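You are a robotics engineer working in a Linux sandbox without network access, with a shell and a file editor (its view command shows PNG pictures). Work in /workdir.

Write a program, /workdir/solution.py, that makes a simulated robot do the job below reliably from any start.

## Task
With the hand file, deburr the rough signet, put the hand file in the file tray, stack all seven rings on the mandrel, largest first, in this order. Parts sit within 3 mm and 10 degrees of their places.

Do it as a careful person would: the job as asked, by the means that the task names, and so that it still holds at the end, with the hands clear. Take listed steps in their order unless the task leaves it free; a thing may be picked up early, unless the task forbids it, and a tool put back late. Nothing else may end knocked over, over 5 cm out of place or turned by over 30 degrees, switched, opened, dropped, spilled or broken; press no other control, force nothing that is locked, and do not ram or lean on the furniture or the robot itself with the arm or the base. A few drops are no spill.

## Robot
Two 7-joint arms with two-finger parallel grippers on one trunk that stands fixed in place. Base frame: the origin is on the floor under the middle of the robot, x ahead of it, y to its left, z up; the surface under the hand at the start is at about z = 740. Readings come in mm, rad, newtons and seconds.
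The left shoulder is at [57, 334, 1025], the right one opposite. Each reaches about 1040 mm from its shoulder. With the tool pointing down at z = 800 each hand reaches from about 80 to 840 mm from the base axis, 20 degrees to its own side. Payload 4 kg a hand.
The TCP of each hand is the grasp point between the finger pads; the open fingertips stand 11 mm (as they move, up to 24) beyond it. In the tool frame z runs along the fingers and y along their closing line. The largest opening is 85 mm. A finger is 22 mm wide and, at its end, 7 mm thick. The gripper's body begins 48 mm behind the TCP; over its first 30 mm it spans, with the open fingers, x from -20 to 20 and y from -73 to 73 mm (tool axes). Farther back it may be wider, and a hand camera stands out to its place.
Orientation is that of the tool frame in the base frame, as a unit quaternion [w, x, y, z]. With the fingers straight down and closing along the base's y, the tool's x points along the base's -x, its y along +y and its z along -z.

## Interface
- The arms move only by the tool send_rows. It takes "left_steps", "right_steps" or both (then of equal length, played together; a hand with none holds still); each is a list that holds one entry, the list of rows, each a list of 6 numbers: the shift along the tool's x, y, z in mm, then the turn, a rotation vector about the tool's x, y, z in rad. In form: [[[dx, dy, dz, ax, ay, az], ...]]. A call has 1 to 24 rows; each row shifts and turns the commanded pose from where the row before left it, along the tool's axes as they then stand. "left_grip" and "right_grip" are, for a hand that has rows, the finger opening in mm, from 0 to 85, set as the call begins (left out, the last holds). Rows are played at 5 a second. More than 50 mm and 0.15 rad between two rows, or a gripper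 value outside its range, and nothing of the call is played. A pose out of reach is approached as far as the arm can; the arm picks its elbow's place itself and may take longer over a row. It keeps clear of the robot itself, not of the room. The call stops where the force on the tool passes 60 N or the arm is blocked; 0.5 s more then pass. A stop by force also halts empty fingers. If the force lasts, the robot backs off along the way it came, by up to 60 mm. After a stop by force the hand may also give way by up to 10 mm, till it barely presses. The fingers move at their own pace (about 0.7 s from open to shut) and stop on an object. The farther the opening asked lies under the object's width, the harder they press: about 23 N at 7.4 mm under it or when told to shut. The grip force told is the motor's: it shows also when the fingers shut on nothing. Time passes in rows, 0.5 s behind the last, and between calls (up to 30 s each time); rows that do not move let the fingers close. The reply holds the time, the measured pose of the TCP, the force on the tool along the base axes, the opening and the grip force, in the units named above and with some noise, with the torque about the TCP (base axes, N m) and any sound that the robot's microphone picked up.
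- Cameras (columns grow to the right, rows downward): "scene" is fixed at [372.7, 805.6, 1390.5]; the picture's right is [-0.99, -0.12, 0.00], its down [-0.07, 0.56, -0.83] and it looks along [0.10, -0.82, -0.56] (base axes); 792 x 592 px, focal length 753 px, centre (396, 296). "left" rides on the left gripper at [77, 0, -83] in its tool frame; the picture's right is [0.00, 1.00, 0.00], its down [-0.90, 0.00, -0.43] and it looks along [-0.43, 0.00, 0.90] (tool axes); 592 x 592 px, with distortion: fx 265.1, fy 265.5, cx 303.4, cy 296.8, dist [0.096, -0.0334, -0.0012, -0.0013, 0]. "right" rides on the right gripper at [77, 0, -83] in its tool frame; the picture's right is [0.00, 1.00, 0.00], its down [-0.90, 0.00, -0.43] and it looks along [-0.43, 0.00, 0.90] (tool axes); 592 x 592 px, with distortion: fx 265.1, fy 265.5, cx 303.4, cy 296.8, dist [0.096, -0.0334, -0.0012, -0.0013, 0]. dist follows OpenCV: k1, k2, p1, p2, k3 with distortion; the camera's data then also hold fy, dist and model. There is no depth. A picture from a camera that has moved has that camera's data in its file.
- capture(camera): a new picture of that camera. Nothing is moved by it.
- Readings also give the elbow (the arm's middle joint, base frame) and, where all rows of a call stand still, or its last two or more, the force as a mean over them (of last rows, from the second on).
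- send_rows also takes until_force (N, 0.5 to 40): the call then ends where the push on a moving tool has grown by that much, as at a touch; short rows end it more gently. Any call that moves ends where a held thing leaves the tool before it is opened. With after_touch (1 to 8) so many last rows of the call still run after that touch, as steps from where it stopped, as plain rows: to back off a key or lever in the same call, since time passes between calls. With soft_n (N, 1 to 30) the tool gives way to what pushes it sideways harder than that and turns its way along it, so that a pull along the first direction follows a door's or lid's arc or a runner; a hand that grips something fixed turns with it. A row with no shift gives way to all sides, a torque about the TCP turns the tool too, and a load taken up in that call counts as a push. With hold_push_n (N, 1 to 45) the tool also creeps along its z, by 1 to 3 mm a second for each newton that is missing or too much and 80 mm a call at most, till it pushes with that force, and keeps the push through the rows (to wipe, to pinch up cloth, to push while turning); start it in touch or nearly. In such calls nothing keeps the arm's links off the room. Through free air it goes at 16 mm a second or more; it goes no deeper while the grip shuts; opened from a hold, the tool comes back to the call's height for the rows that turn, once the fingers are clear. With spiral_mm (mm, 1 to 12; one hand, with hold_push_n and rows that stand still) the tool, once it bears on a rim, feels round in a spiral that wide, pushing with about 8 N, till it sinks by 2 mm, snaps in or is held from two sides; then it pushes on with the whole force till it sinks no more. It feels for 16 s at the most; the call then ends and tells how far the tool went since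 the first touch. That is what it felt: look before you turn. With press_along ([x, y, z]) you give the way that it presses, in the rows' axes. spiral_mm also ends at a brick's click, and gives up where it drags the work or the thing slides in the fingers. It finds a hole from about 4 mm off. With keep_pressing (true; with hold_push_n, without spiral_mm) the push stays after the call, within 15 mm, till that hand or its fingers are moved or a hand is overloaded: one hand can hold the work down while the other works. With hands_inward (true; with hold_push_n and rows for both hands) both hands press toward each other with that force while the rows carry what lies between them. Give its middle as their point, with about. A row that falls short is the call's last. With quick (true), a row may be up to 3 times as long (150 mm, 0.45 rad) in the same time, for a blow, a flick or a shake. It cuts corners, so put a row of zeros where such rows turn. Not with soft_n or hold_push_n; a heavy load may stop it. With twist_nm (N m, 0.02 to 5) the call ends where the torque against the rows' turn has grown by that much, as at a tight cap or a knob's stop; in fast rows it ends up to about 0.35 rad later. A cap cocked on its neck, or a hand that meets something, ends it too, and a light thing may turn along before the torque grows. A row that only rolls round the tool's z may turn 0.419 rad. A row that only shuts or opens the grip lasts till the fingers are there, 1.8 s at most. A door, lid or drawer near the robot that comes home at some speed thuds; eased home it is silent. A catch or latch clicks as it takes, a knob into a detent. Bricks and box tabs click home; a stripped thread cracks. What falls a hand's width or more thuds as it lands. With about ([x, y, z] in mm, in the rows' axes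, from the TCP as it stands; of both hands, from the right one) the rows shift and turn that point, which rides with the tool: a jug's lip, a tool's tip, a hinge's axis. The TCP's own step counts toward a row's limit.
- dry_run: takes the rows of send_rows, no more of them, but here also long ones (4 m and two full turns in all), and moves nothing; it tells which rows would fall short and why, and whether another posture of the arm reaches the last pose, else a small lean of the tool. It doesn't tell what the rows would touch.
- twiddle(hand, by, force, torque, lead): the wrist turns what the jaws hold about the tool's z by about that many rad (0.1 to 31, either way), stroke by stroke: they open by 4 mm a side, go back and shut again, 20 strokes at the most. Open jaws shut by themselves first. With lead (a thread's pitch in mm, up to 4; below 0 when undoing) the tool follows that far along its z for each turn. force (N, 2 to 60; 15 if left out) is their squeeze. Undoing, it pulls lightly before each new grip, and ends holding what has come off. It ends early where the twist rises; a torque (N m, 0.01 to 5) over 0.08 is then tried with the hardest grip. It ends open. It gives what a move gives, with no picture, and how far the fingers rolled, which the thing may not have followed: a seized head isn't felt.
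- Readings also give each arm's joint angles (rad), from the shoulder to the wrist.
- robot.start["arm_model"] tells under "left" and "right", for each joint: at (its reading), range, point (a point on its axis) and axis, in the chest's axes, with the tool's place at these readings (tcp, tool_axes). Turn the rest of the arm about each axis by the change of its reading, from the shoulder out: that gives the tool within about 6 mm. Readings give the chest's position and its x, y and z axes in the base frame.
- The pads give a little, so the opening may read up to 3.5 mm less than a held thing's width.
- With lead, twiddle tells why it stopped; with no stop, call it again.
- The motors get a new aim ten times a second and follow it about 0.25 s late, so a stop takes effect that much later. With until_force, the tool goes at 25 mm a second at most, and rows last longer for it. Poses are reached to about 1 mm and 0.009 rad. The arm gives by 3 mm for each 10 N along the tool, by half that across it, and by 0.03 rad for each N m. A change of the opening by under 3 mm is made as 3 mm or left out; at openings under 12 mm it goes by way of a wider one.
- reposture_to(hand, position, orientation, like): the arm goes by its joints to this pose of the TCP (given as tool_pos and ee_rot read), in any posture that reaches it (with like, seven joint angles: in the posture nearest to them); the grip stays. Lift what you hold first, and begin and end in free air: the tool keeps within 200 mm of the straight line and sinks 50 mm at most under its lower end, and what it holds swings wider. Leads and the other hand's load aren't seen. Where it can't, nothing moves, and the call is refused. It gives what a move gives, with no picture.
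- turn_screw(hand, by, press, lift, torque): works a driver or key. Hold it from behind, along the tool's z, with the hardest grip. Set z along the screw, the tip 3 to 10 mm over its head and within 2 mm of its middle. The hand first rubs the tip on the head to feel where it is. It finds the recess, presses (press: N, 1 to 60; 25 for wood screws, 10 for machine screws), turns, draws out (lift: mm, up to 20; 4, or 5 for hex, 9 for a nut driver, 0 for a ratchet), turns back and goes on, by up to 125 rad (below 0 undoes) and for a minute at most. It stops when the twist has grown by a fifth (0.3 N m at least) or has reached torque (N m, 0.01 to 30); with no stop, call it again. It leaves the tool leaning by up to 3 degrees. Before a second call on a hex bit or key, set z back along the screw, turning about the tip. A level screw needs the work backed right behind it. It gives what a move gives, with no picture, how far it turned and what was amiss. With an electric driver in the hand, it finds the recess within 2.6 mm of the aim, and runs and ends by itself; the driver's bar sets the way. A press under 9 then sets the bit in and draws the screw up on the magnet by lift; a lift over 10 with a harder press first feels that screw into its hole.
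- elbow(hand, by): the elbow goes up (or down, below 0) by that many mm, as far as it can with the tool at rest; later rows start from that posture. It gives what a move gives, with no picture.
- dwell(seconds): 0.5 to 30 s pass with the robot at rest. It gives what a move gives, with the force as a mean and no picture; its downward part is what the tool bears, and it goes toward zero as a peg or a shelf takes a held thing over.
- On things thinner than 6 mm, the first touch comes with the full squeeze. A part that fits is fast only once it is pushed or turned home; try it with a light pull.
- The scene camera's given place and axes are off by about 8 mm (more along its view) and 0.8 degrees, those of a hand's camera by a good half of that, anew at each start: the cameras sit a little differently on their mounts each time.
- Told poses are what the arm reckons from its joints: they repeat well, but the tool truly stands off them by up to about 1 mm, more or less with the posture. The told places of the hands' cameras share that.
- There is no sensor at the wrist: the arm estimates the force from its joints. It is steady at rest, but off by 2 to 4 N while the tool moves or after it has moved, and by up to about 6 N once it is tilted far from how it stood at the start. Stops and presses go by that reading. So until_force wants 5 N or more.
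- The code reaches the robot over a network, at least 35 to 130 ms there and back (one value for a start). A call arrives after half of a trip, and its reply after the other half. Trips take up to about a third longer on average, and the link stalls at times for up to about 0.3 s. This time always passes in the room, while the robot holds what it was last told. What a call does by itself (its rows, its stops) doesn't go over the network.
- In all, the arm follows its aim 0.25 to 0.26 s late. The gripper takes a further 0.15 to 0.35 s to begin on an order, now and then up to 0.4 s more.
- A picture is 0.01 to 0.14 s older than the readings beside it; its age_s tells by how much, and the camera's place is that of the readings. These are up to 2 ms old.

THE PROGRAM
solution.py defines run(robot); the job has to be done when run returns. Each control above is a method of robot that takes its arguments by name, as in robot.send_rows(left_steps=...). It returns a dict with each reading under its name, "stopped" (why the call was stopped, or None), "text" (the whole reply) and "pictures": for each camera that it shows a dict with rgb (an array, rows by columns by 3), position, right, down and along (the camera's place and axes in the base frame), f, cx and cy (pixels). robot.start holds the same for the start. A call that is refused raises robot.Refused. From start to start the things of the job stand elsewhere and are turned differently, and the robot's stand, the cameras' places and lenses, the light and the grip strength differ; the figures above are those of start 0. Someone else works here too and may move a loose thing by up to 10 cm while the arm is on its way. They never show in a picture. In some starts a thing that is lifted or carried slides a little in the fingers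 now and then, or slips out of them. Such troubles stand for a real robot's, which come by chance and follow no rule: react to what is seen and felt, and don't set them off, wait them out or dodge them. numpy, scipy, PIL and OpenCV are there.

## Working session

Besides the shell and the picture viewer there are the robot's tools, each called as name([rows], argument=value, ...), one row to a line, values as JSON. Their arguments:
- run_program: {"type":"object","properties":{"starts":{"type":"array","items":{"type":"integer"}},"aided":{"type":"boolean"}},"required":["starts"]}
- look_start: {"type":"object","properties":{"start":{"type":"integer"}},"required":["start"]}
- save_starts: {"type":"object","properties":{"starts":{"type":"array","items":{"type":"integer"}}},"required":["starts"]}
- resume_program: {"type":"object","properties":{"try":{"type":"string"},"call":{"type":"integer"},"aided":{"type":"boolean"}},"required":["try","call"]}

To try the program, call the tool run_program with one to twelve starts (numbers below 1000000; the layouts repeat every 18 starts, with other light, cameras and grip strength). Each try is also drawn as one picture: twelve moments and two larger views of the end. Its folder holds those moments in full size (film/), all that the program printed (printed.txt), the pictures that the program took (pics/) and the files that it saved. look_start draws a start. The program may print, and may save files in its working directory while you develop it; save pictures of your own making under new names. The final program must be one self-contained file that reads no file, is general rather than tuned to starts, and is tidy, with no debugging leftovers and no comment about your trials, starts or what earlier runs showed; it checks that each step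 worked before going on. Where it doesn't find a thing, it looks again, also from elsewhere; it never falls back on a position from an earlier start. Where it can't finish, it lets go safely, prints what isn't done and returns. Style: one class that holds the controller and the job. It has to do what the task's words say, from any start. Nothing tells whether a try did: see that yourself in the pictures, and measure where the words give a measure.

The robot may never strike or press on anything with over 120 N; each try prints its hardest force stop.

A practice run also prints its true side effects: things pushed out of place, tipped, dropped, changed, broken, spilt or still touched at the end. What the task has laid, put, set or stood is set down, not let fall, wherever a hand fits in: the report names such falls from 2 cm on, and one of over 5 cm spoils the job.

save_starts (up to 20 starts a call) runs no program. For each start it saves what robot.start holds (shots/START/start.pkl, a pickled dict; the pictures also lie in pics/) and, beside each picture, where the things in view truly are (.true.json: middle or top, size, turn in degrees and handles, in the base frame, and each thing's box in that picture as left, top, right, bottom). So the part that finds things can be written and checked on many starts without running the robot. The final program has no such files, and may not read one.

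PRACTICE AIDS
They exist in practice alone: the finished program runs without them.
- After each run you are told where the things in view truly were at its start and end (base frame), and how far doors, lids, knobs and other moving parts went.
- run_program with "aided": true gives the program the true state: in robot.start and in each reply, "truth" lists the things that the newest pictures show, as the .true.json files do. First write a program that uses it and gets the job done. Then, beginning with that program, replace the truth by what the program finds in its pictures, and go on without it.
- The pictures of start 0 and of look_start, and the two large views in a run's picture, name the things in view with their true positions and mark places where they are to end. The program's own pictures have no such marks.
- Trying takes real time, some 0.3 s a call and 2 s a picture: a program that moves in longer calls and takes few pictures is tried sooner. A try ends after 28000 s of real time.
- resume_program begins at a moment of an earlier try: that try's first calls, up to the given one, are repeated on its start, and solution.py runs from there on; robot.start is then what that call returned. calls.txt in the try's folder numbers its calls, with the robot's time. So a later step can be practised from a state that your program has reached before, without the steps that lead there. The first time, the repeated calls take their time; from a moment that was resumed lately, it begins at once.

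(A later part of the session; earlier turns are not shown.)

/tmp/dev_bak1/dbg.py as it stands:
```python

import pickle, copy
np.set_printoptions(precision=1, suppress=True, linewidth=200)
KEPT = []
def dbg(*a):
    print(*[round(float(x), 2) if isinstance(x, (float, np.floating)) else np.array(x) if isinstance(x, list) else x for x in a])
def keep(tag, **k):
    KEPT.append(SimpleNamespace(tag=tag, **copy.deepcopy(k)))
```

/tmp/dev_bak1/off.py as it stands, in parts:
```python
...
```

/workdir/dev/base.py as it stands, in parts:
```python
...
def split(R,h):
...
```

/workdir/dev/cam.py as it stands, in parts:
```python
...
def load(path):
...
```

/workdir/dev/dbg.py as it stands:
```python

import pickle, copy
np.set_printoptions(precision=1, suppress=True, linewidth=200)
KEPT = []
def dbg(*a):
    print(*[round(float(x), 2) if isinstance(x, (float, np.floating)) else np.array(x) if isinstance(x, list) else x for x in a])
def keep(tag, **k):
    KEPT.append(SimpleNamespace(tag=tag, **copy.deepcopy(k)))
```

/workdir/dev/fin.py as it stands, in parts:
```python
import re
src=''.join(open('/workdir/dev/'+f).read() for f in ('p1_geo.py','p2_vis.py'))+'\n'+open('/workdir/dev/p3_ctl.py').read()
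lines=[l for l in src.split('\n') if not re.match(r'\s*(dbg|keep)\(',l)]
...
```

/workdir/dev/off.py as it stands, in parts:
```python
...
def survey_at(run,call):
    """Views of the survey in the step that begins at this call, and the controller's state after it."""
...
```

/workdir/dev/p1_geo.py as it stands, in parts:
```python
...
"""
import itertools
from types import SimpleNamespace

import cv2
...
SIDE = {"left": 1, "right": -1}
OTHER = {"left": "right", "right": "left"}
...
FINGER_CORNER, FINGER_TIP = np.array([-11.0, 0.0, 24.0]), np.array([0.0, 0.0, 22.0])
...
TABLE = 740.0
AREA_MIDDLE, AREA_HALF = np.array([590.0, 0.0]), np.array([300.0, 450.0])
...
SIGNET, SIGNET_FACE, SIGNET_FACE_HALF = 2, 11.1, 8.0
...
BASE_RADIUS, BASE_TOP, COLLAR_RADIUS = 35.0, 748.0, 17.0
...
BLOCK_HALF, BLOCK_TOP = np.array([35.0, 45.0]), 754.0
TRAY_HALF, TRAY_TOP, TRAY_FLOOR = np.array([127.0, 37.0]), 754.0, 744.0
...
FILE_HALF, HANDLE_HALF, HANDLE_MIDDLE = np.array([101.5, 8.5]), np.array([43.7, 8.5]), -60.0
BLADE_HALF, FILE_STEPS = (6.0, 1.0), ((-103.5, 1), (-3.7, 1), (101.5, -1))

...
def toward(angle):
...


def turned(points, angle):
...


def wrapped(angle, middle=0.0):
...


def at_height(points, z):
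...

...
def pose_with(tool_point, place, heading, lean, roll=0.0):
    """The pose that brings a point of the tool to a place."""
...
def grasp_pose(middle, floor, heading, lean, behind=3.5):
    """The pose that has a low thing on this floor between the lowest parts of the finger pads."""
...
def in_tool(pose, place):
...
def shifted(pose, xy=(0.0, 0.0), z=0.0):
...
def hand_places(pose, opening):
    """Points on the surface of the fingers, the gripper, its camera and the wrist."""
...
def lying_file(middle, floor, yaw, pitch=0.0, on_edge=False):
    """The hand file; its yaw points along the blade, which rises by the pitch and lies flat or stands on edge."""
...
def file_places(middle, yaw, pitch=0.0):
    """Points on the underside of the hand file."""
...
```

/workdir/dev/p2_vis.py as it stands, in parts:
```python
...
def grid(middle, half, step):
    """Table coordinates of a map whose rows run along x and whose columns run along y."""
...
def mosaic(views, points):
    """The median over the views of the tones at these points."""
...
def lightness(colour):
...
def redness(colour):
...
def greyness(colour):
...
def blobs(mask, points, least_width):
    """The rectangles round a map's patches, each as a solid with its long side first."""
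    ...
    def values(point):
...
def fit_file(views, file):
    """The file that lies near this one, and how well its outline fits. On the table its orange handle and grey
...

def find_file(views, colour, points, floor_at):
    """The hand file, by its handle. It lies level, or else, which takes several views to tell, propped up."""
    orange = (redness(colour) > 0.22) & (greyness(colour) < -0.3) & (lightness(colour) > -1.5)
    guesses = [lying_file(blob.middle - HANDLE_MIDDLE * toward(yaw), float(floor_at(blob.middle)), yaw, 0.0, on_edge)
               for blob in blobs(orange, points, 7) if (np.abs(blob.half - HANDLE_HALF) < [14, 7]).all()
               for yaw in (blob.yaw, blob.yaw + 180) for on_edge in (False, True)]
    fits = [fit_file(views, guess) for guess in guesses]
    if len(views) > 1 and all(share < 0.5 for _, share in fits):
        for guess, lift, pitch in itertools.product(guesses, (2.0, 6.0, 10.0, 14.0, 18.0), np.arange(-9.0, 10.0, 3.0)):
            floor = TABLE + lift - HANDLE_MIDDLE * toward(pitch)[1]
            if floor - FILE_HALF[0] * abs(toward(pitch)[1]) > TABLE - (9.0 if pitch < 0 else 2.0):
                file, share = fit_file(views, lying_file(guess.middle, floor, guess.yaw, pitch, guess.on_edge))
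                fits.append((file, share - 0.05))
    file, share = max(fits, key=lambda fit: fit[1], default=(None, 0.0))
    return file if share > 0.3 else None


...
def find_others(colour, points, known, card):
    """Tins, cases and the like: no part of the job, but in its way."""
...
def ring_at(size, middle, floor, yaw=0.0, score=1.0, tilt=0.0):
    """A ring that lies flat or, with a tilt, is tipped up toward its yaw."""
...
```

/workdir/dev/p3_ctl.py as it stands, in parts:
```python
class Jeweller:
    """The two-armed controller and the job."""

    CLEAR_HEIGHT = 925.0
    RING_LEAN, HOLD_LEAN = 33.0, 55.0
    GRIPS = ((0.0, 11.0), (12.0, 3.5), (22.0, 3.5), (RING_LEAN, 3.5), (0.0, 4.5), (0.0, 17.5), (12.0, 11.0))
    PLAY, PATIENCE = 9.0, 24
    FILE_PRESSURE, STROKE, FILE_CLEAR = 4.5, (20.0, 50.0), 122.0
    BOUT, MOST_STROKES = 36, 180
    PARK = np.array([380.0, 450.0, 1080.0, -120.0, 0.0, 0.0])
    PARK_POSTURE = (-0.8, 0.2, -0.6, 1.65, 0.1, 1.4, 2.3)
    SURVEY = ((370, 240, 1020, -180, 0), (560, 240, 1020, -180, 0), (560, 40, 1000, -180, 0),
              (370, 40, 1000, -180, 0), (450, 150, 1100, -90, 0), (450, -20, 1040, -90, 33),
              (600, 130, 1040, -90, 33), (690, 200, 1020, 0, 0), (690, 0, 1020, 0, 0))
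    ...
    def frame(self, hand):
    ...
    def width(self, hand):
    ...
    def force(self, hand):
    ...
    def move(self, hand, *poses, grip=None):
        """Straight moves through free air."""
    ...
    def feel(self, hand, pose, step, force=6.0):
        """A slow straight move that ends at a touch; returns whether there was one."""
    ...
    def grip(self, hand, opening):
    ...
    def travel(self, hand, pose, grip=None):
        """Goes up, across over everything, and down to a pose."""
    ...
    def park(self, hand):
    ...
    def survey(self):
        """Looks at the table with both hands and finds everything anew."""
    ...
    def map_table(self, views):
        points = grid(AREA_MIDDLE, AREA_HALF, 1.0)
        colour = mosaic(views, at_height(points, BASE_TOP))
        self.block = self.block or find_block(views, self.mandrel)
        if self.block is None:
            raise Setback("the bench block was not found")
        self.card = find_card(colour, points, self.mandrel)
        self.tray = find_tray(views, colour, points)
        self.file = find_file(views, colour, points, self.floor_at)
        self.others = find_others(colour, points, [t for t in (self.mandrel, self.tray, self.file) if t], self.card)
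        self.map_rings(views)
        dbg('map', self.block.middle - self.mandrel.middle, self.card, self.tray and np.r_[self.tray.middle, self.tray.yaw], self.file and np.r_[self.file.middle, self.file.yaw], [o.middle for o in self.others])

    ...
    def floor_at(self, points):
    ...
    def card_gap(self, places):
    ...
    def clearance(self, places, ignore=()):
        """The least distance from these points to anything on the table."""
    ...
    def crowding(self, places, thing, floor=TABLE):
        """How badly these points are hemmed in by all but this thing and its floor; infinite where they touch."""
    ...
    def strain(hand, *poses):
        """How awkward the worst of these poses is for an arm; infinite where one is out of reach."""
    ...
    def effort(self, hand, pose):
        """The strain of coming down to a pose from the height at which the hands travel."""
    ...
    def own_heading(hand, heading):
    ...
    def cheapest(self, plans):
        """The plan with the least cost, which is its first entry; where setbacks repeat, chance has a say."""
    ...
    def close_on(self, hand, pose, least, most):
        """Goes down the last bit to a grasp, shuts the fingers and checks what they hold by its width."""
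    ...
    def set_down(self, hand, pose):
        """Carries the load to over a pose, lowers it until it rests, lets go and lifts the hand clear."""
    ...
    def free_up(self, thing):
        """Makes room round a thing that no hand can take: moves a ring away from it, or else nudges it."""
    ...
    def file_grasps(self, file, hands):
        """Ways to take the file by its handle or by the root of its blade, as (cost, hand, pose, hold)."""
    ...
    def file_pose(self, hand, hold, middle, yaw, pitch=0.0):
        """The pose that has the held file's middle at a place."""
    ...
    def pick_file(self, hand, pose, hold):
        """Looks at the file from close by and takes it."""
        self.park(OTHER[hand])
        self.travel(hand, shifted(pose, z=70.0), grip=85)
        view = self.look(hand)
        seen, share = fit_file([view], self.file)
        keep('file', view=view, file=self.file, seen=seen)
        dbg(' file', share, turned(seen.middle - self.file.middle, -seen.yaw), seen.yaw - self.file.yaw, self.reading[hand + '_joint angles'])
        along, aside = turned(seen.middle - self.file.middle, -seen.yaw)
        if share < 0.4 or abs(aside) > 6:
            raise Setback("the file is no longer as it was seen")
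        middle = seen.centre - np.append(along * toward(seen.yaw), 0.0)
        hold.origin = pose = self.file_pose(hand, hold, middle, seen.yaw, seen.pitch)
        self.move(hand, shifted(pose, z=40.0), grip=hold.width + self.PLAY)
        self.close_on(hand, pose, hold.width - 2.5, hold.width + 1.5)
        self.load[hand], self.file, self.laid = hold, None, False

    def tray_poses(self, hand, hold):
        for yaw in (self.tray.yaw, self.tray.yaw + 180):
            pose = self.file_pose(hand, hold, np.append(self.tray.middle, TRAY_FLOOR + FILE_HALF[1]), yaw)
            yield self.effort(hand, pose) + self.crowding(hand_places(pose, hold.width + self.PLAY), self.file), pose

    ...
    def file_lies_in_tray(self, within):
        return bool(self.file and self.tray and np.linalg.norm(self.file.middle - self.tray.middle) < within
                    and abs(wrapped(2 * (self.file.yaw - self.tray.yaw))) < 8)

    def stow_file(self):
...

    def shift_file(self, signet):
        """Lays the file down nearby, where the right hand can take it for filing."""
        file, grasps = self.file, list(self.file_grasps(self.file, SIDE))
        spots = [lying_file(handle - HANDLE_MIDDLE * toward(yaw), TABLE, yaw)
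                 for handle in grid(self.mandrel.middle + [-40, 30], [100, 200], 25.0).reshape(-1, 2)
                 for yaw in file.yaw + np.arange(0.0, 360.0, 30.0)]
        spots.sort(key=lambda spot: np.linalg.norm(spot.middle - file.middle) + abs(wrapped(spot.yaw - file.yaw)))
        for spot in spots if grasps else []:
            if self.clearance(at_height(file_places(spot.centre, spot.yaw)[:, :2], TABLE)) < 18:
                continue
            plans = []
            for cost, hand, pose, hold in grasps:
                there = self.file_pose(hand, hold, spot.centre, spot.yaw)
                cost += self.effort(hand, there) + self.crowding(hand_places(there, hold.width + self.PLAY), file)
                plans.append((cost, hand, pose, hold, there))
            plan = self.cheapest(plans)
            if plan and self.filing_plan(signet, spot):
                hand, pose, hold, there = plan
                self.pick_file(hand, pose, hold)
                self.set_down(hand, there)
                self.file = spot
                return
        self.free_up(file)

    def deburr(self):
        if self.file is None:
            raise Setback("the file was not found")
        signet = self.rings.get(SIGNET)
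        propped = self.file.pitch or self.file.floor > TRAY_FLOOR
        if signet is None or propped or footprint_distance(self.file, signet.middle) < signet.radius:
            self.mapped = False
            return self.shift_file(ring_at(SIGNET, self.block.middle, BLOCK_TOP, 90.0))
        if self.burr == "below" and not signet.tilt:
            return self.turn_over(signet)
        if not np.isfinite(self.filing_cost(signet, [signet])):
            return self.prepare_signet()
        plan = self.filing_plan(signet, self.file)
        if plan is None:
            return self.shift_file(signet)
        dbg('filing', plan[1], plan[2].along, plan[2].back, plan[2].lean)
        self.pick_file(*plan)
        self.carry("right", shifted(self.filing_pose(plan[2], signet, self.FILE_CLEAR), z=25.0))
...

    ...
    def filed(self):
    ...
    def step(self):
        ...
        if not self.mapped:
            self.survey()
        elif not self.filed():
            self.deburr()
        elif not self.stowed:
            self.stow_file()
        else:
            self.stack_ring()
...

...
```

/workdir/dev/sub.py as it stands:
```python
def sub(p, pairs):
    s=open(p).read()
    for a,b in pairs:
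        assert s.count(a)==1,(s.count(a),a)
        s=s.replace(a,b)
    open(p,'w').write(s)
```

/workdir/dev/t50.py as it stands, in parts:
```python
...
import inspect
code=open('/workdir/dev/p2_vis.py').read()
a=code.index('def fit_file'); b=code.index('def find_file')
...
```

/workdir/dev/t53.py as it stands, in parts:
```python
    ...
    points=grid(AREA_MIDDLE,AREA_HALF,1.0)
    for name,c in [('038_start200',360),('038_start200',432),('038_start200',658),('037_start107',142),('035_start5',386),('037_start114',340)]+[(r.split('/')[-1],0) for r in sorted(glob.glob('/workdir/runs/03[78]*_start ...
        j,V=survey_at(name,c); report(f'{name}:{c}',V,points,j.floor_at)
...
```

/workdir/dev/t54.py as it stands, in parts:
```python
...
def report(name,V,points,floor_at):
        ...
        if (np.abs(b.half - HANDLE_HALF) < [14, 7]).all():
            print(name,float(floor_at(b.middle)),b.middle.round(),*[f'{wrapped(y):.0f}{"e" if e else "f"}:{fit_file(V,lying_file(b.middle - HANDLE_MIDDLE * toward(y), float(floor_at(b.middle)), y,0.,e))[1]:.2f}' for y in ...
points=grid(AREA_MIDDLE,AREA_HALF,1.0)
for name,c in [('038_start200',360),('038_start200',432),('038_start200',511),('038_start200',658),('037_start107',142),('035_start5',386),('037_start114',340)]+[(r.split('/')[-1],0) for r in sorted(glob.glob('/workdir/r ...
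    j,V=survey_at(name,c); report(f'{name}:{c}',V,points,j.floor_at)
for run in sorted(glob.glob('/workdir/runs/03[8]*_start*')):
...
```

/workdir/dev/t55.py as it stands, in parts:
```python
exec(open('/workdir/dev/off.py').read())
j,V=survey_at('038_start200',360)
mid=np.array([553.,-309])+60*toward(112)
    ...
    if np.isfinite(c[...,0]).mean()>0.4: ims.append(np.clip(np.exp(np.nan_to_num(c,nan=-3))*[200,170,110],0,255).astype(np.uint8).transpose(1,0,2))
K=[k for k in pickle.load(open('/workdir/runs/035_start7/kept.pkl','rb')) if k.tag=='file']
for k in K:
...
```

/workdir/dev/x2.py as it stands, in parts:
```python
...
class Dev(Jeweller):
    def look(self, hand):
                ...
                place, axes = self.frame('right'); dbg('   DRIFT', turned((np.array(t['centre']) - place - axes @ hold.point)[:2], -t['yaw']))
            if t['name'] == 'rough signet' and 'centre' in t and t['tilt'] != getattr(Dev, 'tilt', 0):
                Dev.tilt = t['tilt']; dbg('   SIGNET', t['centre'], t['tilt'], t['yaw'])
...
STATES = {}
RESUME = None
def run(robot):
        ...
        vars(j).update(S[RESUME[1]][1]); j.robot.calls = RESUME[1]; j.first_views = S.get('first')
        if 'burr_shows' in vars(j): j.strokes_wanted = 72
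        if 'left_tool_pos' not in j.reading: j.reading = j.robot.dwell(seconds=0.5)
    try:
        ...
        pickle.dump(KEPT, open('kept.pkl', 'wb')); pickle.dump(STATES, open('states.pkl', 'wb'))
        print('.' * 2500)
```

View /tmp/a.png

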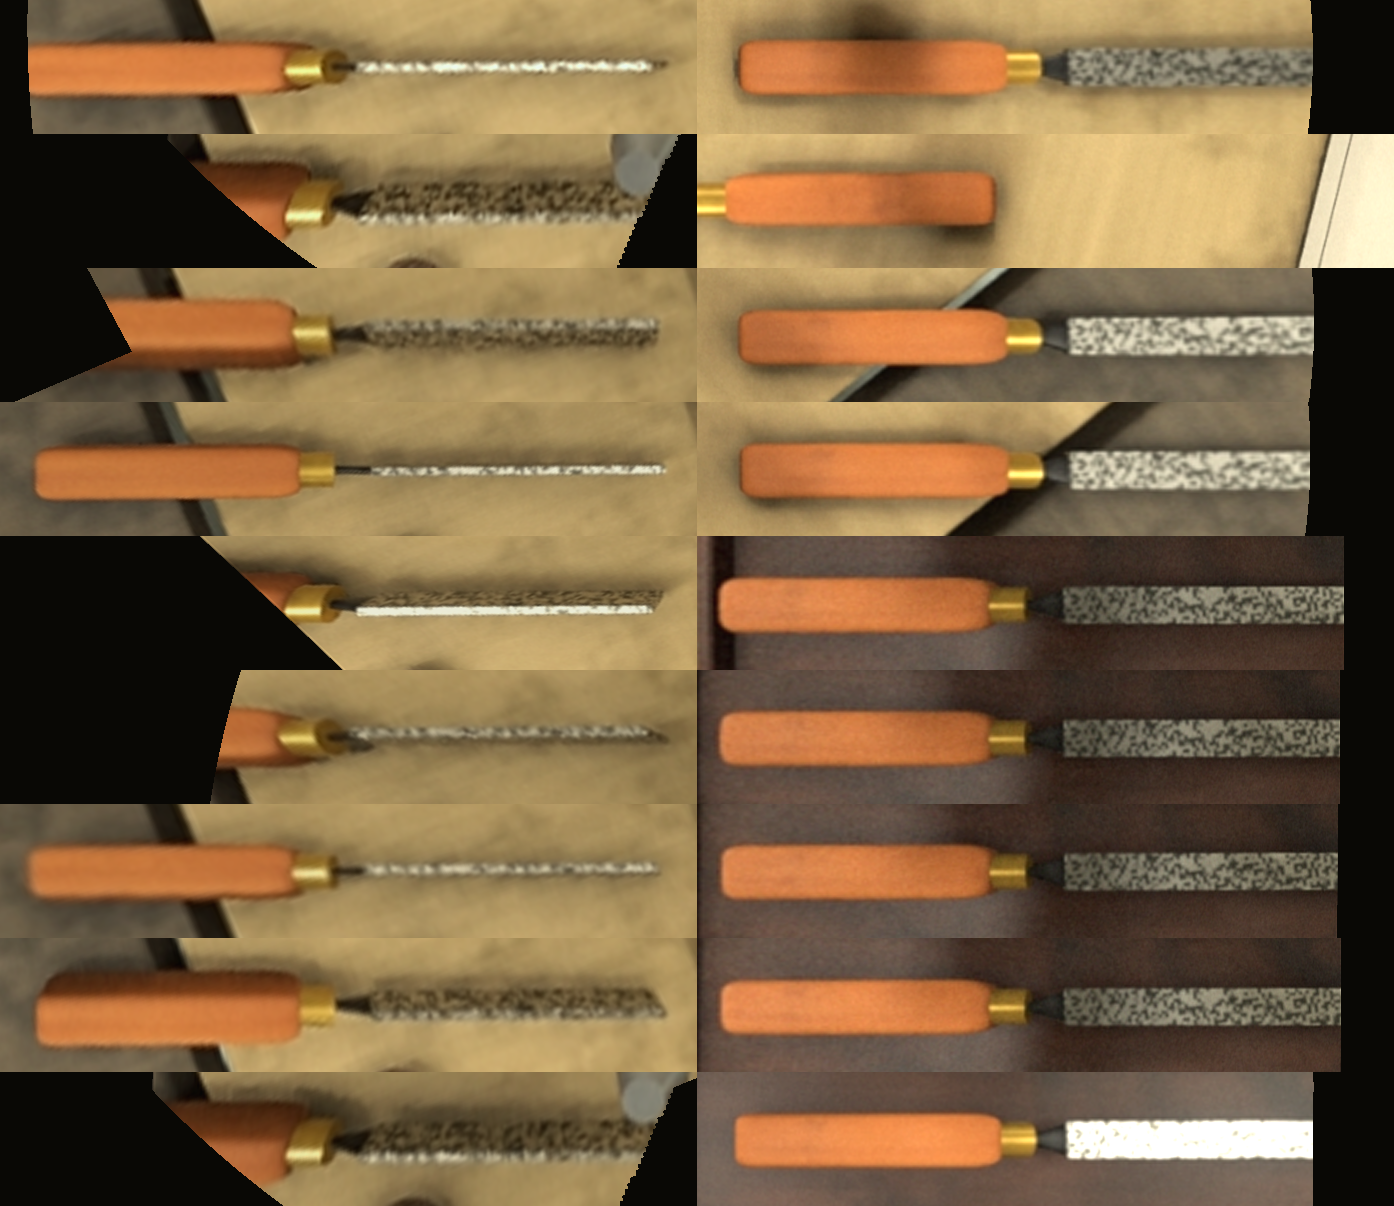

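```bash
cd /workdir && cat > dev/t56.py <<'EOF'
exec(open('/workdir/dev/off.py').read())
def brass(views, middle, yaw):
    c = mosaic(views, at_height(middle + turned(grid([51.0, 0.0], [6.0, 3.0], 1.0), yaw), BASE_TOP))
    return float(np.nan_to_num(np.clip(-greyness(c) - 2*np.abs(redness(c)),0,None)).mean())
def report(name,V,points,floor_at):
    colour=mosaic(V,at_height(points,BASE_TOP))
    orange = (redness(colour) > 0.22) & (greyness(colour) < -0.3) & (lightness(colour) > -1.5)
    for b in blobs(orange, points, 7):
        if (np.abs(b.half - HANDLE_HALF) < [14, 7]).all():
            ys=sorted((b.yaw,b.yaw+180),key=lambda y:-brass(V,b.middle,y))
            print(name,float(floor_at(b.middle)),b.middle.round(),'brass',*[f'{brass(V,b.middle,y):.2f}' for y in ys],*[f'{wrapped(y):.0f}{"e" if e else "f"}:{fit_file(V,lying_file(b.middle - HANDLE_MIDDLE * toward(y), float(floor_at(b.middle)), y,0.,e))[1]:.2f}' for y in ys[:1] for e in (False,True)])
points=grid(AREA_MIDDLE,AREA_HALF,1.0)
for name,c in [('038_start200',360),('038_start200',432),('038_start200',511),('038_start200',658),('035_start7',67),('035_start7',124),('037_start107',142),('035_start5',386),('037_start114',340)]+[(r.split('/')[-1],0) for r in sorted(glob.glob('/workdir/runs/03[78]*_start*'))]:
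    j,V=survey_at(name,c); report(f'{name}:{c}',V,points,j.floor_at)
for run in sorted(glob.glob('/workdir/runs/03[78]*_start*')):
    for k in [k for k in pickle.load(open(run+'/kept.pkl','rb')) if k.tag=='stow'][:1]:
        report(run[14:]+' tray',k.views,grid(k.tray.middle,200.,1.),lambda p:TRAY_FLOOR)
EOF
python dev/t56.py
```

```text
038_start200:360 740.0 [ 553. -309.] brass 0.37 0.00 113f:0.16 113e:0.49
038_start200:432 740.0 [ 553. -308.] brass 0.37 0.00 113f:0.17 113e:0.50
038_start200:511 740.0 [ 553. -309.] brass 0.38 0.00 113f:0.25 113e:0.54
038_start200:658 740.0 [ 604. -306.] brass 0.18 0.01 -88f:0.69 -88e:0.33
035_start7:67 740.0 [610. -87.] brass 0.28 0.00 164f:0.31 164e:0.57
035_start7:124 740.0 [ 543. -188.] brass 0.20 0.00 -143f:0.65 -143e:0.38
037_start107:142 740.0 [ 515. -272.] brass 0.20 0.00 85f:0.29 85e:0.20
035_start5:386 744.0 [377. -52.] brass 0.25 0.00 -91f:0.71 -91e:0.35
037_start114:340 744.0 [361. -46.] brass 0.19 0.00 55f:0.66 55e:0.33
037_start100:0 740.0 [ 597. -156.] brass 0.26 0.00 -2f:0.58 -2e:0.30
037_start103:0 740.0 [ 703. -172.] brass 0.30 0.01 -180f:0.70 -180e:0.26
037_start104:0 740.0 [ 506. -193.] brass 0.27 0.00 -51f:0.67 -51e:0.40
037_start107:0 740.0 [589. -93.] brass 0.24 0.00 -93f:0.70 -93e:0.35
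037_start108:0 740.0 [674. -77.] brass 0.28 0.00 -139f:0.69 -139e:0.28
037_start109:0 740.0 [ 511. -160.] brass 0.24 0.00 -63f:0.64 -63e:0.34
037_start111:0 740.0 [ 713. -192.] brass 0.16 0.00 59f:0.54 59e:0.25
037_start114:0 740.0 [ 629. -166.] brass 0.25 0.00 -63f:0.67 -63e:0.43
038_start200:0 740.0 [ 594. -158.] brass 0.29 0.01 -164f:0.52 -164e:0.29
038_start202:0 740.0 [ 424. -169.] brass 0.31 0.00 -5f:0.77 -5e:0.33
038_start203:0 740.0 [ 517. -215.] brass 0.25 0.00 -86f:0.71 -86e:0.36
038_start205:0 740.0 [626. -84.] brass 0.26 0.00 -180f:0.72 -180e:0.31
038_start206:0 740.0 [ 686. -259.] brass 0.29 0.02 -139f:0.58 -139e:0.27
038_start207:0 740.0 [688. -92.] brass 0.35 0.00 149f:0.75 149e:0.31
038_start209:0 740.0 [ 685. -234.] brass 0.29 0.01 -63f:0.54 -63e:0.45
038_start210:0 740.0 [ 579. -164.] brass 0.26 0.00 -16f:0.57 -16e:0.35
038_start213:0 740.0 [628. -61.] brass 0.27 0.00 44f:0.62 44e:0.36
038_start214:0 740.0 [657. -58.] brass 0.30 0.01 88f:0.56 88e:0.37
037_start100 tray 744.0 [ 430. -132.] brass 0.30 0.00 90f:1.00 90e:0.54
037_start103 tray 744.0 [430. -49.] brass 0.31 0.00 -90f:0.83 -90e:0.46
037_start104 tray 744.0 [ 380. -178.] brass 0.30 0.00 90f:0.93 90e:0.43
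037_start107 tray 744.0 [ 428. -170.] brass 0.31 0.00 90f:1.00 90e:0.50
037_start108 tray 744.0 [379. 101.] brass 0.31 0.00 -90f:0.93 -90e:0.59
037_start109 tray 744.0 [ 381. -140.] brass 0.30 0.00 90f:1.00 90e:0.52
037_start111 tray 744.0 [ 510. -130.] brass 0.31 0.00 108f:1.00 108e:0.48
037_start114 tray 744.0 [362. -47.] brass 0.28 0.00 56f:1.00 56e:0.50
038_start200 tray 744.0 [ 381. -191.] brass 0.36 0.00 90f:1.00 90e:0.52
038_start202 tray 744.0 [379. -34.] brass 0.28 0.00 94f:0.96 94e:0.50
038_start203 tray 744.0 [380. -46.] brass 0.33 0.00 -90f:1.00 -90e:0.52
038_start205 tray 744.0 [381.  51.] brass 0.22 0.00 -90f:0.80 -90e:0.52
038_start206 tray 744.0 [432. -98.] brass 0.30 0.00 -90f:1.00 -90e:0.46
038_start207 tray 744.0 [479. 107.] brass 0.30 0.00 -90f:0.78 -90e:0.48
038_start210 tray 744.0 [406. -84.] brass 0.29 0.00 108f:1.00 108e:0.54
038_start213 tray 744.0 [430.  30.] brass 0.31 0.00 90f:1.00 90e:0.48
038_start214 tray 744.0 [ 408. -162.] brass 0.31 0.00 103f:1.00 103e:0.52
```

```bash
cd /workdir && python - <<'EOF'
exec(open('dev/sub.py').read())
sub('dev/p1_geo.py',[
('''BLADE_HALF, FILE_STEPS = (6.0, 1.0), ''','''FERRULE, BLADE_HALF, FILE_STEPS = -9.0, (6.0, 1.0), ''')])
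sub('dev/p2_vis.py',[
('''def find_file(views, colour, points, floor_at):
''','''def blade_yaw(views, handle):
    """The way the blade points: toward that end of the handle which has the brass ferrule."""
    def brass(yaw):
        patch = handle.middle + turned(grid([FERRULE - HANDLE_MIDDLE, 0.0], [6.0, 3.0], 1.0), yaw)
        colour = mosaic(views, at_height(patch, BASE_TOP))
        return np.nansum(np.maximum(-greyness(colour) - 2 * np.abs(redness(colour)), 0.0))

    return max((handle.yaw, handle.yaw + 180), key=brass)


def find_file(views, colour, points, floor_at):
'''),
('''               for yaw in (blob.yaw, blob.yaw + 180) for on_edge in (False, True)]
''','''               for yaw in [blade_yaw(views, blob)] for on_edge in (False, True)]
''')])
sub('dev/p3_ctl.py',[
("    RING_LEAN, HOLD_LEAN = 33.0, 55.0\n","    RING_LEAN, HOLD_LEAN, FILE_ROLL = 33.0, 55.0, 56.0\n"),
('''        self.others = find_others(colour, points, [t for t in (self.mandrel, self.tray, self.file) if t], self.card)
''','''        known = [thing for thing in (self.mandrel, self.block, self.tray, self.file) if thing]
        self.others = find_others(colour, points, known, self.card)
'''),
("if share < 0.4 or abs(aside) > 6:","if share < 0.5 or abs(aside) > 6:"),
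('''        return bool(self.file and self.tray and np.linalg.norm(self.file.middle - self.tray.middle) < within
                    and abs(wrapped(2 * (self.file.yaw - self.tray.yaw))) < 8)
''','''        if not (self.file and self.tray) or self.file.on_edge:
            return False
        return (np.linalg.norm(self.file.middle - self.tray.middle) < within
                and abs(wrapped(2 * (self.file.yaw - self.tray.yaw))) < 8)
'''),
('''    def tray_poses(self, hand, hold):
''','''    def shift_file(self, suits):
        """Lays the file down on the nearest free spot that suits."""
        file, grasps = self.file, list(self.file_grasps(self.file, SIDE))
        spots = [lying_file(handle - HANDLE_MIDDLE * toward(yaw), TABLE, yaw, 0.0, file.on_edge)
                 for handle in grid(self.mandrel.middle + [-40, 30], [100, 200], 25.0).reshape(-1, 2)
                 for yaw in file.yaw + np.arange(0.0, 360.0, 30.0)]
        spots.sort(key=lambda spot: np.linalg.norm(spot.middle - file.middle) + abs(wrapped(spot.yaw - file.yaw)))
        for spot in spots if grasps else []:
            if self.clearance(at_height(file_places(spot.centre, spot.yaw)[:, :2], TABLE)) < 18:
                continue
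            plans = []
            for cost, hand, pose, hold in grasps:
                there = self.file_pose(hand, hold, spot.centre, spot.yaw)
                cost += self.effort(hand, there) + self.crowding(hand_places(there, hold.width + self.PLAY), file)
                plans.append((cost, hand, pose, hold, there))
            plan = self.cheapest(plans)
            if plan and suits(spot):
                hand, pose, hold, there = plan
                self.pick_file(hand, pose, hold)
                self.set_down(hand, there)
                self.file = spot
                return
        self.free_up(file)

    def rolling_plan(self, file):
        """A hand and its poses for pinching a blade that stands on edge and rolling the handle over its corner."""
        plans = []
        for hand, along, back, way in itertools.product(SIDE, (22.0, 45.0), (0, 180), (-1, 1)):
            pinch, heading = file.middle + along * toward(file.yaw), self.own_heading(hand, file.yaw + back)
            poses = [pose_with(FINGER_TIP, np.append(pinch, file.centre[2] + lift), heading, 0.0, way * roll)
                     for roll, lift in ((0.0, 0.0), (self.FILE_ROLL / 2, 4.0), (self.FILE_ROLL, 5.0))]
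            cost = self.crowding(np.vstack([hand_places(pose, 2 * self.PLAY) for pose in poses]), self.file)
            plans.append((cost + self.effort(hand, poses[0]) + self.strain(hand, poses[-1]), hand, poses))
        return None if file.pitch or file.floor > TABLE else self.cheapest(plans)

    def roll_file(self):
        """Turns a file whose blade stands on edge onto its flat."""
        plan = self.rolling_plan(self.file)
        if plan is None:
            return self.shift_file(self.rolling_plan)
        hand, (upright, halfway, rolled) = plan
        dbg('roll', hand, rolled)
        self.mapped = False
        self.park(OTHER[hand])
        self.travel(hand, shifted(upright, z=40.0), grip=2 * self.PLAY)
        self.close_on(hand, upright, 0.5, BLADE_HALF[0])
        self.feel(hand, halfway, 1.0, 15.0)
        self.feel(hand, rolled, 0.2, 15.0)
        dbg(' rolled', self.pose(hand) - rolled, self.force(hand), self.width(hand))
        self.grip(hand, 12.0)
        dbg(' opened', self.pose(hand) - rolled, self.force(hand), self.width(hand))
        away = -30.0 * self.frame(hand)[1][:, 2]
        self.move(hand, shifted(self.pose(hand), away[:2], away[2]))

    def tray_poses(self, hand, hold):
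'''),
('''            return self.shift_file(ring_at(SIGNET, self.block.middle, BLOCK_TOP, 90.0))
''','''            return self.shift_file(partial(self.filing_plan, ring_at(SIGNET, self.block.middle, BLOCK_TOP, 90.0)))
'''),
("            return self.shift_file(signet)\n","            return self.shift_file(partial(self.filing_plan, signet))\n"),
('''            self.survey()
        elif not self.filed():
''','''            self.survey()
        elif self.file and self.file.on_edge:
            self.roll_file()
        elif not self.filed():
''')])
s=open('dev/p3_ctl.py').read()
a=s.index('    def shift_file(self, signet):'); b=s.index('    def deburr(self):')
open('dev/p3_ctl.py','w').write(s[:a]+s[b:])
sub('dev/p1_geo.py',[("import itertools\n","import itertools\nfrom functools import partial\n")])
sub('dev/x2.py',[("RESUME = None","RESUME = ('038_start200', 360)"),
("        if 'burr_shows' in vars(j): j.strokes_wanted = 72\n","        for load in j.load.values():\n            if load is not None and load.origin is not None and len(load.origin) == 5: load.origin = np.append(load.origin, 0.0)\n"),
("            if t['name'] == 'rough signet' and","            if t['name'] == 'hand file' and 'centre' in t and t['tilt'] != getattr(Dev, 'ftilt', 0):\n                Dev.ftilt = t['tilt']; dbg('   FILE', t['centre'], t['tilt'], t['yaw'])\n            if t['name'] == 'rough signet' and"),
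("print('.' * 2500)","print('.' * 300)")])
EOF
sh dev/mk.sh x2.py; python dev/plan_test.py | cut -c1-130
```

```text
0 [585.  60.] 3s R2(29/12) >90B RF(42/0,-42,180) L2(-90/55) lane90,-9 >90T tray L0(-70/33) >M-75 L1(0/33) >M-75 L2(90/33) >M-90 L3
1 [585. -40.] 4s L2(-51/0) >-180B RF(-63/12,-42,0) L2(-90/55) lane90,0 >90T tray L0(-80/33) >M-75 R1(90/33) >M75 R2(-90/33) >M90 L
2 [585. -90.] 4s R2(168/0) >108B RF(16/20,-42,180) >16T RF(16/0,-42,180) L2(-72/55) lane108,9 >90T tray R0(80/33) >M75 L1(-70/33) 
3 [685. -40.] 3s R2(3/22) >99B RF(59/25,-42,0) L2(-81/55) lane99,0 >107T tray L0(-50/33) >M-60 L1(-50/33) >M-60 R2(-81/33) >M90 R3
4 [585. -40.] 3s R2(52/12) >90B RF(-7/12,-42,0) L2(-90/55) lane90,0 >94T tray L0(-60/33) >M-75 L1(-80/33) >M-75 R2(-90/33) >M90 L3
5 [585. -90.] 3s L2(-4/22) >9B RF(93/0,-42,180) L2(-81/55) lane99,0 >90T tray L0(-90/33) >M-75 R1(60/33) >M75 R2(-81/33) >M90 L3(-
6 [585. -40.] 3s L2(2/12) >-180B RF(-64/12,-42,0) L2(-90/55) lane90,0 >56T tray R0(70/33) >M75 R1(100/33) >M75 R2(-90/33) >M90 L3(
7 [585.  10.] 4s R2(66/0) >90B RF(1/0,-42,180) L2(-90/55) lane90,0 >90T tray R0(90/33) >M75 R1(80/33) >M75 R2(-90/33) >M90 L3(-60/
8 [ 635. -140.] 3s R2(14/33) >90B RF(41/0,-42,180) L2(-90/55) lane90,0 >90T tray L0(-30/33) >M-60 L1(-70/33) >M-60 R2(-90/33) >M90
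9 [685.  60.] 3s L2(-40/22) >-90B RF(-31/0,-42,180) L2(-90/55) lane90,0 >90T tray L0(-70/33) >M-60 L1(-50/33) >M-60 L2(0/12) >-180
10 [635. -40.] 4s R2(120/12) >0B RF(-3/12,-42,0) L2(-90/55) lane90,0 >90T tray R0(50/33) >M75 R1(80/33) >M75 R2(-90/33) >M90 R3(90
11 [ 635. -140.] 3s R2(-73/0) >90B RF(-64/12,-42,0) L2(-90/55) lane90,0 >90T tray R0(80/33) >M60 R1(80/33) >M60 R2(-90/33) >M90 R3
12 [585. -40.] 4s L2(-126/12) >18B RF(-16/12,-42,0) L2(-72/55) lane108,0 >109T tray L0(-10/33) >M-75 L1(-70/33) >M-75 R2(-72/33) >
13 [635. -90.] 3s L2(-14/33) >-99B RF(2/0,-42,180) L2(-99/55) lane81,0 >90T tray R0(60/33) >M60 R1(90/33) >M60 R2(-99/33) >M90 R3(
14 [585. -90.] 3s R2(45/12) >99B RF(-50/12,-42,0) L2(-81/55) lane99,0 >90T tray R0(90/33) >M75 L1(-90/33) >M-75 R2(-81/33) >M90 R3
15 [635. 110.] 3s L2(-69/22) >27B RF(43/25,-42,0) L2(-63/55) lane117,18 >90T tray R0(70/33) >M60 L1(-50/33) >M-60 L2(-63/12) >90B 
16 [585. -40.] 5s L0(-80/22) >-80T L2(-113/12) >9B RF(87/25,-42,0) L2(-81/55) lane99,0 >103T tray R0(80/33) >M75 R1(70/33) >M75 R2
17 [635. -90.] 4s L2(-154/12) >0B RF(86/20,3,180) >86T RF(86/0,-33,180) L2(-90/55) lane90,0 >90T tray L0(-60/33) >M-60 R1(100/33) 
```

resume_program(try="038_start200", call=360, aided=true)

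```text
start 200: the program ran to its end; ended at 1450 s after 614 calls; force stops 0; side effects: none; picture: runs/040_start200/film.png
truly, at the start (base frame, mm): hand file middle [537.0, -173.0, 748.0], turned -164.0 degrees; rough signet middle [350.0, 134.0, 745.0], turned 168.0 degrees; file tray top [380.0, -110.0, 744.0], turned -90.0 degrees; filigree ring middle [487.0, -252.0, 745.0], turned 13.0 degrees; filigree ring middle [608.0, -6.0, 745.0], turned 64.0 degrees; filigree ring middle [541.0, 2.0, 745.0], turned -121.0 degrees; plain band middle [657.0, -82.0, 745.0], turned -32.0 degrees; filigree ring middle [567.0, 86.0, 745.0], turned -30.0 degrees; filigree ring middle [663.0, -1.0, 745.0], turned 43.0 degrees; brooch case middle [470.0, 215.0, 754.0], turned -84.0 degrees; tin middle [570.0, 215.0, 752.0], turned -90.0 degrees; teal box lid flap middle [510.0, 289.0, 741.0], turned to 0.0 degrees (shut 90.0, open 0.0); file tray middle [380.0, -110.0, 747.0], turned -90.0 degrees; casket lid middle [525.0, -475.0, 756.0], turned -2.0 degrees; teal box right lid wing middle [391.0, 387.0, 741.0], turned to 0.0 degrees (shut 90.0, open 0.0); teal box lid middle [510.0, 390.0, 741.0], turned to 0.0 degrees (shut 90.0, open 0.0)
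truly, at the end (base frame, mm): hand file middle [707.0, -318.0, 748.0], turned -93.0 degrees; rough signet middle [503.0, -114.0, 759.0], turned 106.0 degrees; file tray top [380.0, -110.0, 744.0], turned -90.0 degrees; filigree ring middle [487.0, -252.0, 745.0], turned 13.0 degrees; filigree ring middle [608.0, -6.0, 745.0], turned 64.0 degrees; filigree ring middle [541.0, 2.0, 745.0], turned -121.0 degrees; plain band middle [657.0, -82.0, 745.0], turned -32.0 degrees; filigree ring middle [567.0, 86.0, 745.0], turned -30.0 degrees; filigree ring middle [663.0, -1.0, 745.0], turned 43.0 degrees; teal box right lid wing middle [391.0, 387.0, 741.0], turned to 0.0 degrees (shut 90.0, open 0.0); casket lid middle [525.0, -475.0, 756.0], turned -2.0 degrees; teal box lid middle [510.0, 390.0, 741.0], turned to 0.0 degrees (shut 90.0, open 0.0); velvet liner middle [520.0, -588.0, 754.0], turned 1.0 degrees; teal box lid flap middle [510.0, 289.0, 741.0], turned to 0.0 degrees (shut 90.0, open 0.0); brooch case middle [470.0, 215.0, 754.0], turned -84.0 degrees; teal box left lid wing middle [629.0, 387.0, 741.0], turned to 0.0 degrees (shut 90.0, open 0.0)
truly, parts that move: teal box lid flap turns from 90 (shut) to 0 (open) degrees: 0 at the start, 0 to 0 on the way, 0 at the end; teal box right lid wing turns from 90 (shut) to 0 (open) degrees: 0 at the start, 0 to 0 on the way, 0 at the end; teal box lid turns from 90 (shut) to 0 (open) degrees: 0 at the start, 0 to 0 on the way, 0 at the end; teal box right back ear turns from 90 (shut) to 0 (open) degrees: 0 at the start, 0 to 0 on the way, 0 at the end; teal box back wall turns from 90 (shut) to 0 (open) degrees: -0 at the start, -0 to -0 on the way, -0 at the end; teal box left lid wing turns from 90 (shut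) to 0 (open) degrees: 0 at the start, 0 to 0 on the way, 0 at the end; teal box left back ear turns from 90 (shut) to 0 (open) degrees: 0 at the start, 0 to 0 on the way, 0 at the end
3,-2
map [-101.    1.] [744.8   0.1] [ 380.3 -111.2   90. ] [ 707.5 -322.   -92.9] [[572. 217.]
 [468. 218.]]
-- call 741 t 1103.3
Setback: a thing lies where no hand can get at it.
-- call 741 t 1103.3
rings 0:0.99@487,-253 1:0.99@608,-7 2:0.99@504,-115 3:0.99@541,1 4:0.99@657,-82 5:1.00@568,86 6:0.99@663,-2
map [-101.    1.] [744.6   0.1] [ 380.3 -111.2   90. ] [ 707.8 -321.6  -92.9] [[572. 217.]
 [478. 218.]]
-- call 788 t 1170.8
Setback: a thing lies where no hand can get at it.
-- call 788 t 1170.8
rings 0:0.99@487,-253 1:0.99@608,-7 2:0.99@504,-115 3:0.99@541,1 4:0.99@658,-82 5:1.00@568,86 6:0.99@663,-2
map [-101.    1.] [745.1   0.1] [ 380.4 -111.2   90. ] [ 707.7 -321.8  -92.8] [[572. 216.]
 [468. 217.]]
-- call 834 t 1237.2
Setback: a thing lies where no hand can get at it.
-- call 834 t 1237.2
rings 0:0.99@487,-253 1:0.99@608,-7 2:0.99@504,-115 3:0.99@541,1 4:0.99@658,-82 5:1.00@568,86 6:0.99@663,-2
map [-101.    1.] [745.1   0.1] [ 380.4 -111.1   90. ] [ 707.7 -321.9  -92.9] [[571. 218.]
 [470. 217.]]
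-- call 880 t 1304.5
Setback: a thing lies where no hand can get at it.
-- call 880 t 1304.5
rings 0:0.99@487,-253 1:0.99@608,-7 2:0.99@504,-115 3:0.99@541,1 4:0.99@658,-82 5:1.00@568,86 6:0.99@663,-2
map [-101.    1.] [744.9   0.1] [ 380.4 -111.1   90. ] [ 707.6 -321.7  -92.9] [[571. 218.]
 [468. 218.]]
-- call 927 t 1374.0
Setback: a thing lies where no hand can get at it.
-- call 927 t 1374.0
rings 0:0.99@487,-253 1:0.99@608,-7 2:0.99@504,-115 3:0.99@541,1 4:0.99@657,-82 5:1.00@568,86 6:0.99@663,-2
map [-101.    1.] [744.8   0.1] [ 380.3 -111.1   90. ] [ 707.5 -322.1  -92.9] [[572. 218.]
 [468. 218.]]
Not done: the signet is not deburred; the file is not in its tray; 0 of 7 rings are stacked.
END|hand file|[707.0, -318.0, 748.0]|180|-93.0|203.0
END|rough signet|[503.0, -114.0, 759.0]|0|106.0|24.0
END|filigree ring|[487.0, -252.0, 745.0]|0|13.0|27.0
END|filigree ring|[608.0, -6.0, 745.0]|0|64.0|26.0
END|filigree ring|[541.0, 2.0, 745.0]|0|-121.0|23.0
END|plain band|[657.0, -82.0, 745.0]|0|-32.0|21.0
END|filigree ring|[567.0, 86.0, 745.0]|0|-30.0|20.0
END|filigree ring|[663.0, -1.0, 745.0]|0|43.0|18.0
END|file tray|[380.0, -110.0, 747.0]|0|-90.0|254.0
............................................................................................................................................................................................................................................................................................................
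```

```bash
cd /workdir && grep -v "stroked\|eased\|  opened\|regrip\|felt\|^\.\.\.\.\|^rings\|^ \[" runs/040_start200/printed.txt | cut -c1-170 | sed -n 1,50p
```

```text
-- call 360 t 549.6
   FILE [ 530. -252.  749.] 90 112.0
map [-101.    1.] [744.6   0.1] [ 380.2 -111.1   89.9] [ 529.7 -252.7  111.6] [[571. 216.]
-- call 412 t 617.8
 file 1.0 [ 1.5 -0.4] -0.04 [ 0.6  0.8  0.9  1.7 -0.7  1.  -0.6]
 grip 16.7 -0.3 21.9 [ 0.1  0.2 -0.2  0.   0.1 -0.2]
 set True [-0.2 -0.3 -0.4 -0.2  0.1 -0.1] [-1.5 -0.7  0.4] 16.7
-- call 425 t 644.8
roll right [ 587.1 -312.4  765.8   81.6    0.   -56. ]
 grip 2.5 -2.0 17.0 [ 0.2  0.1  0.3  0.3 -0.   0. ]
 rolled [-0.3  0.5 -0.6  0.  -0.2  0.2] [ 2.9 -0.1 -2.2] 2.5
 opened [-0.3  0.3 -0.6  0.  -0.2  0.2] [ 2.9 -0.1 -2.2] 12.0
-- call 437 t 669.8
   FILE [ 612. -272.  748.] 0 -94.0
map [-101.    1.] [744.8   0.1] [ 380.3 -111.2   90. ] [ 612.4 -276.1  -93.6] [[571. 215.]
-- call 485 t 729.2
filing [ 615.1 -232.1  765.8   86.4    0.     0. ] -42.0 180 0.0
 file 1.0 [-2.  -0.1] -0.1 [-0.1  0.8 -0.4  1.3  0.4  1.   1.1]
 grip 17.7 0.7 22.5 [-0.3  0.2 -0.4 -0.3 -0.1 -0.1]
Setback: the right hand was stopped: stopped in row 5 (right hand): the held thing left the tool; the commanded pose is now the measured one.
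-- call 493 t 745.8
   FILE [ 702. -292.  748.] 180 -98.0
map [-101.    1.] [745.2   0.1] [ 380.4 -111.1   90. ] [ 702.  -295.1  -97.9] [[570. 217.]
-- call 541 t 803.4
nudge right [ 651.5 -380.5  765.7    0.    50.     0. ] [ 681.5 -380.5  765.7    0.    50.     0. ]
-- call 546 t 822.3
map [-101.    1.] [744.9   0.1] [ 380.4 -111.    90. ] [ 706.6 -294.5  -90.3] [[571. 216.]
-- call 595 t 886.3
nudge right [ 696.  -180.   765.7    0.    50.     0. ] [ 690.8 -209.5  765.7    0.    50.     0. ]
-- call 600 t 904.8
map [-101.    1.] [744.9   0.1] [ 380.2 -111.2   90. ] [ 707.6 -321.7  -92.9] [[571. 216.]
-- call 649 t 970.1
Setback: a thing lies where no hand can get at it.
-- call 649 t 970.1
map [-101.    1.] [744.9   0.1] [ 380.4 -111.1   90. ] [ 707.6 -321.6  -92.9] [[571. 218.]
-- call 695 t 1037.7
Setback: a thing lies where no hand can get at it.
-- call 695 t 1037.7
map [-101.    1.] [744.8   0.1] [ 380.3 -111.2   90. ] [ 707.5 -322.   -92.9] [[572. 217.]
-- call 741 t 1103.3
Setback: a thing lies where no hand can get at it.
-- call 741 t 1103.3
map [-101.    1.] [744.6   0.1] [ 380.3 -111.2   90. ] [ 707.8 -321.6  -92.9] [[572. 217.]
-- call 788 t 1170.8
Setback: a thing lies where no hand can get at it.
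-- call 788 t 1170.8
map [-101.    1.] [745.1   0.1] [ 380.4 -111.2   90. ] [ 707.7 -321.8  -92.8] [[572. 216.]
-- call 834 t 1237.2
Setback: a thing lies where no hand can get at it.
-- call 834 t 1237.2
```

```bash
cd /workdir && cat > dev/t57.py <<'EOF'
exec(open('/workdir/dev/off.py').read())
S=pickle.load(open('/workdir/runs/040_start200/states.pkl','rb'))
for c in (541,649):
    j=Jeweller(SimpleNamespace(start={})); vars(j).update(S[c][1]); f=j.file
    print(c,f.middle,f.yaw,f.floor,f.pitch,f.on_edge,j.card,[o.middle for o in j.others],len(list(j.file_grasps(f,SIDE))))
    for along,(back,lean) in itertools.product((-42.,-80.),((0,25.),(0,0.),(180,0.),(180,20.))):
        level, middle = grasp_pose(np.array([along, 0.0]), -FILE_HALF[1], back, lean, 9.0), np.zeros(3)
        hold = SimpleNamespace(along=along, back=back, lean=lean, width=17, point=in_tool(level, middle))
        pose=j.file_pose('right',hold,f.centre,f.yaw); P=hand_places(pose,26)
        print('  ',along,back,lean,pose,j.effort('right',pose),j.card_gap(P),j.clearance(P,[f]))
EOF
python dev/t57.py
```

```text
541 [ 702.04 -295.07] -97.92756140718551 740.0 0.0 False [745.15   0.09] [array([570., 217.]), array([468., 217.])] 0
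   -42.0 0 25.0 [ 709.09 -244.39  768.2   -97.93   25.      0.  ] inf 0.0 0.0
   -42.0 0 0.0 [ 707.55 -255.45  765.8   -97.93    0.      0.  ] 3.689569274746027 0.0 0.0
   -42.0 180 0.0 [ 708.1  -251.49  765.8    82.07    0.      0.  ] 1.0157767225516365 0.0 0.0
   -42.0 180 20.0 [ 706.88 -260.28  768.11   82.07   20.      0.  ] 0.6263519683488065 0.0 0.0
   -80.0 0 25.0 [ 714.33 -206.75  768.2   -97.93   25.      0.  ] inf 0.0 0.0
   -80.0 0 0.0 [ 712.79 -217.82  765.8   -97.93    0.      0.  ] 4.02327337519226 0.0 0.0
   -80.0 180 0.0 [ 713.34 -213.85  765.8    82.07    0.      0.  ] 1.2443609621272438 0.0 0.0
   -80.0 180 20.0 [ 712.12 -222.64  768.11   82.07   20.      0.  ] 0.6714263320246487 0.0 0.0
649 [ 707.56 -321.66] -92.85297395332661 740.0 0.0 False [744.88   0.1 ] [array([571., 216.]), array([468., 217.])] 0
   -42.0 0 25.0 [ 710.11 -270.55  768.2   -92.85   25.      0.  ] 4.411330655499421 0.0 0.0
   -42.0 0 0.0 [ 709.55 -281.71  765.8   -92.85    0.      0.  ] 3.4394696465697363 0.0 0.0
   -42.0 180 0.0 [ 709.75 -277.71  765.8    87.15    0.      0.  ] 1.0206122738397798 0.0 0.0
   -42.0 180 20.0 [ 709.31 -286.58  768.11   87.15   20.      0.  ] 0.8718107285591357 0.0 0.0
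   -80.0 0 25.0 [ 712.   -232.6   768.2   -92.85   25.      0.  ] inf 0.0 0.0
   -80.0 0 0.0 [ 711.44 -243.76  765.8   -92.85    0.      0.  ] 3.6654324791476283 0.0 0.0
   -80.0 180 0.0 [ 711.64 -239.76  765.8    87.15    0.      0.  ] 1.134927654868871 0.0 0.0
   -80.0 180 20.0 [ 711.2  -248.62  768.11   87.15   20.      0.  ] 0.8436357788451246 0.0 0.0
```

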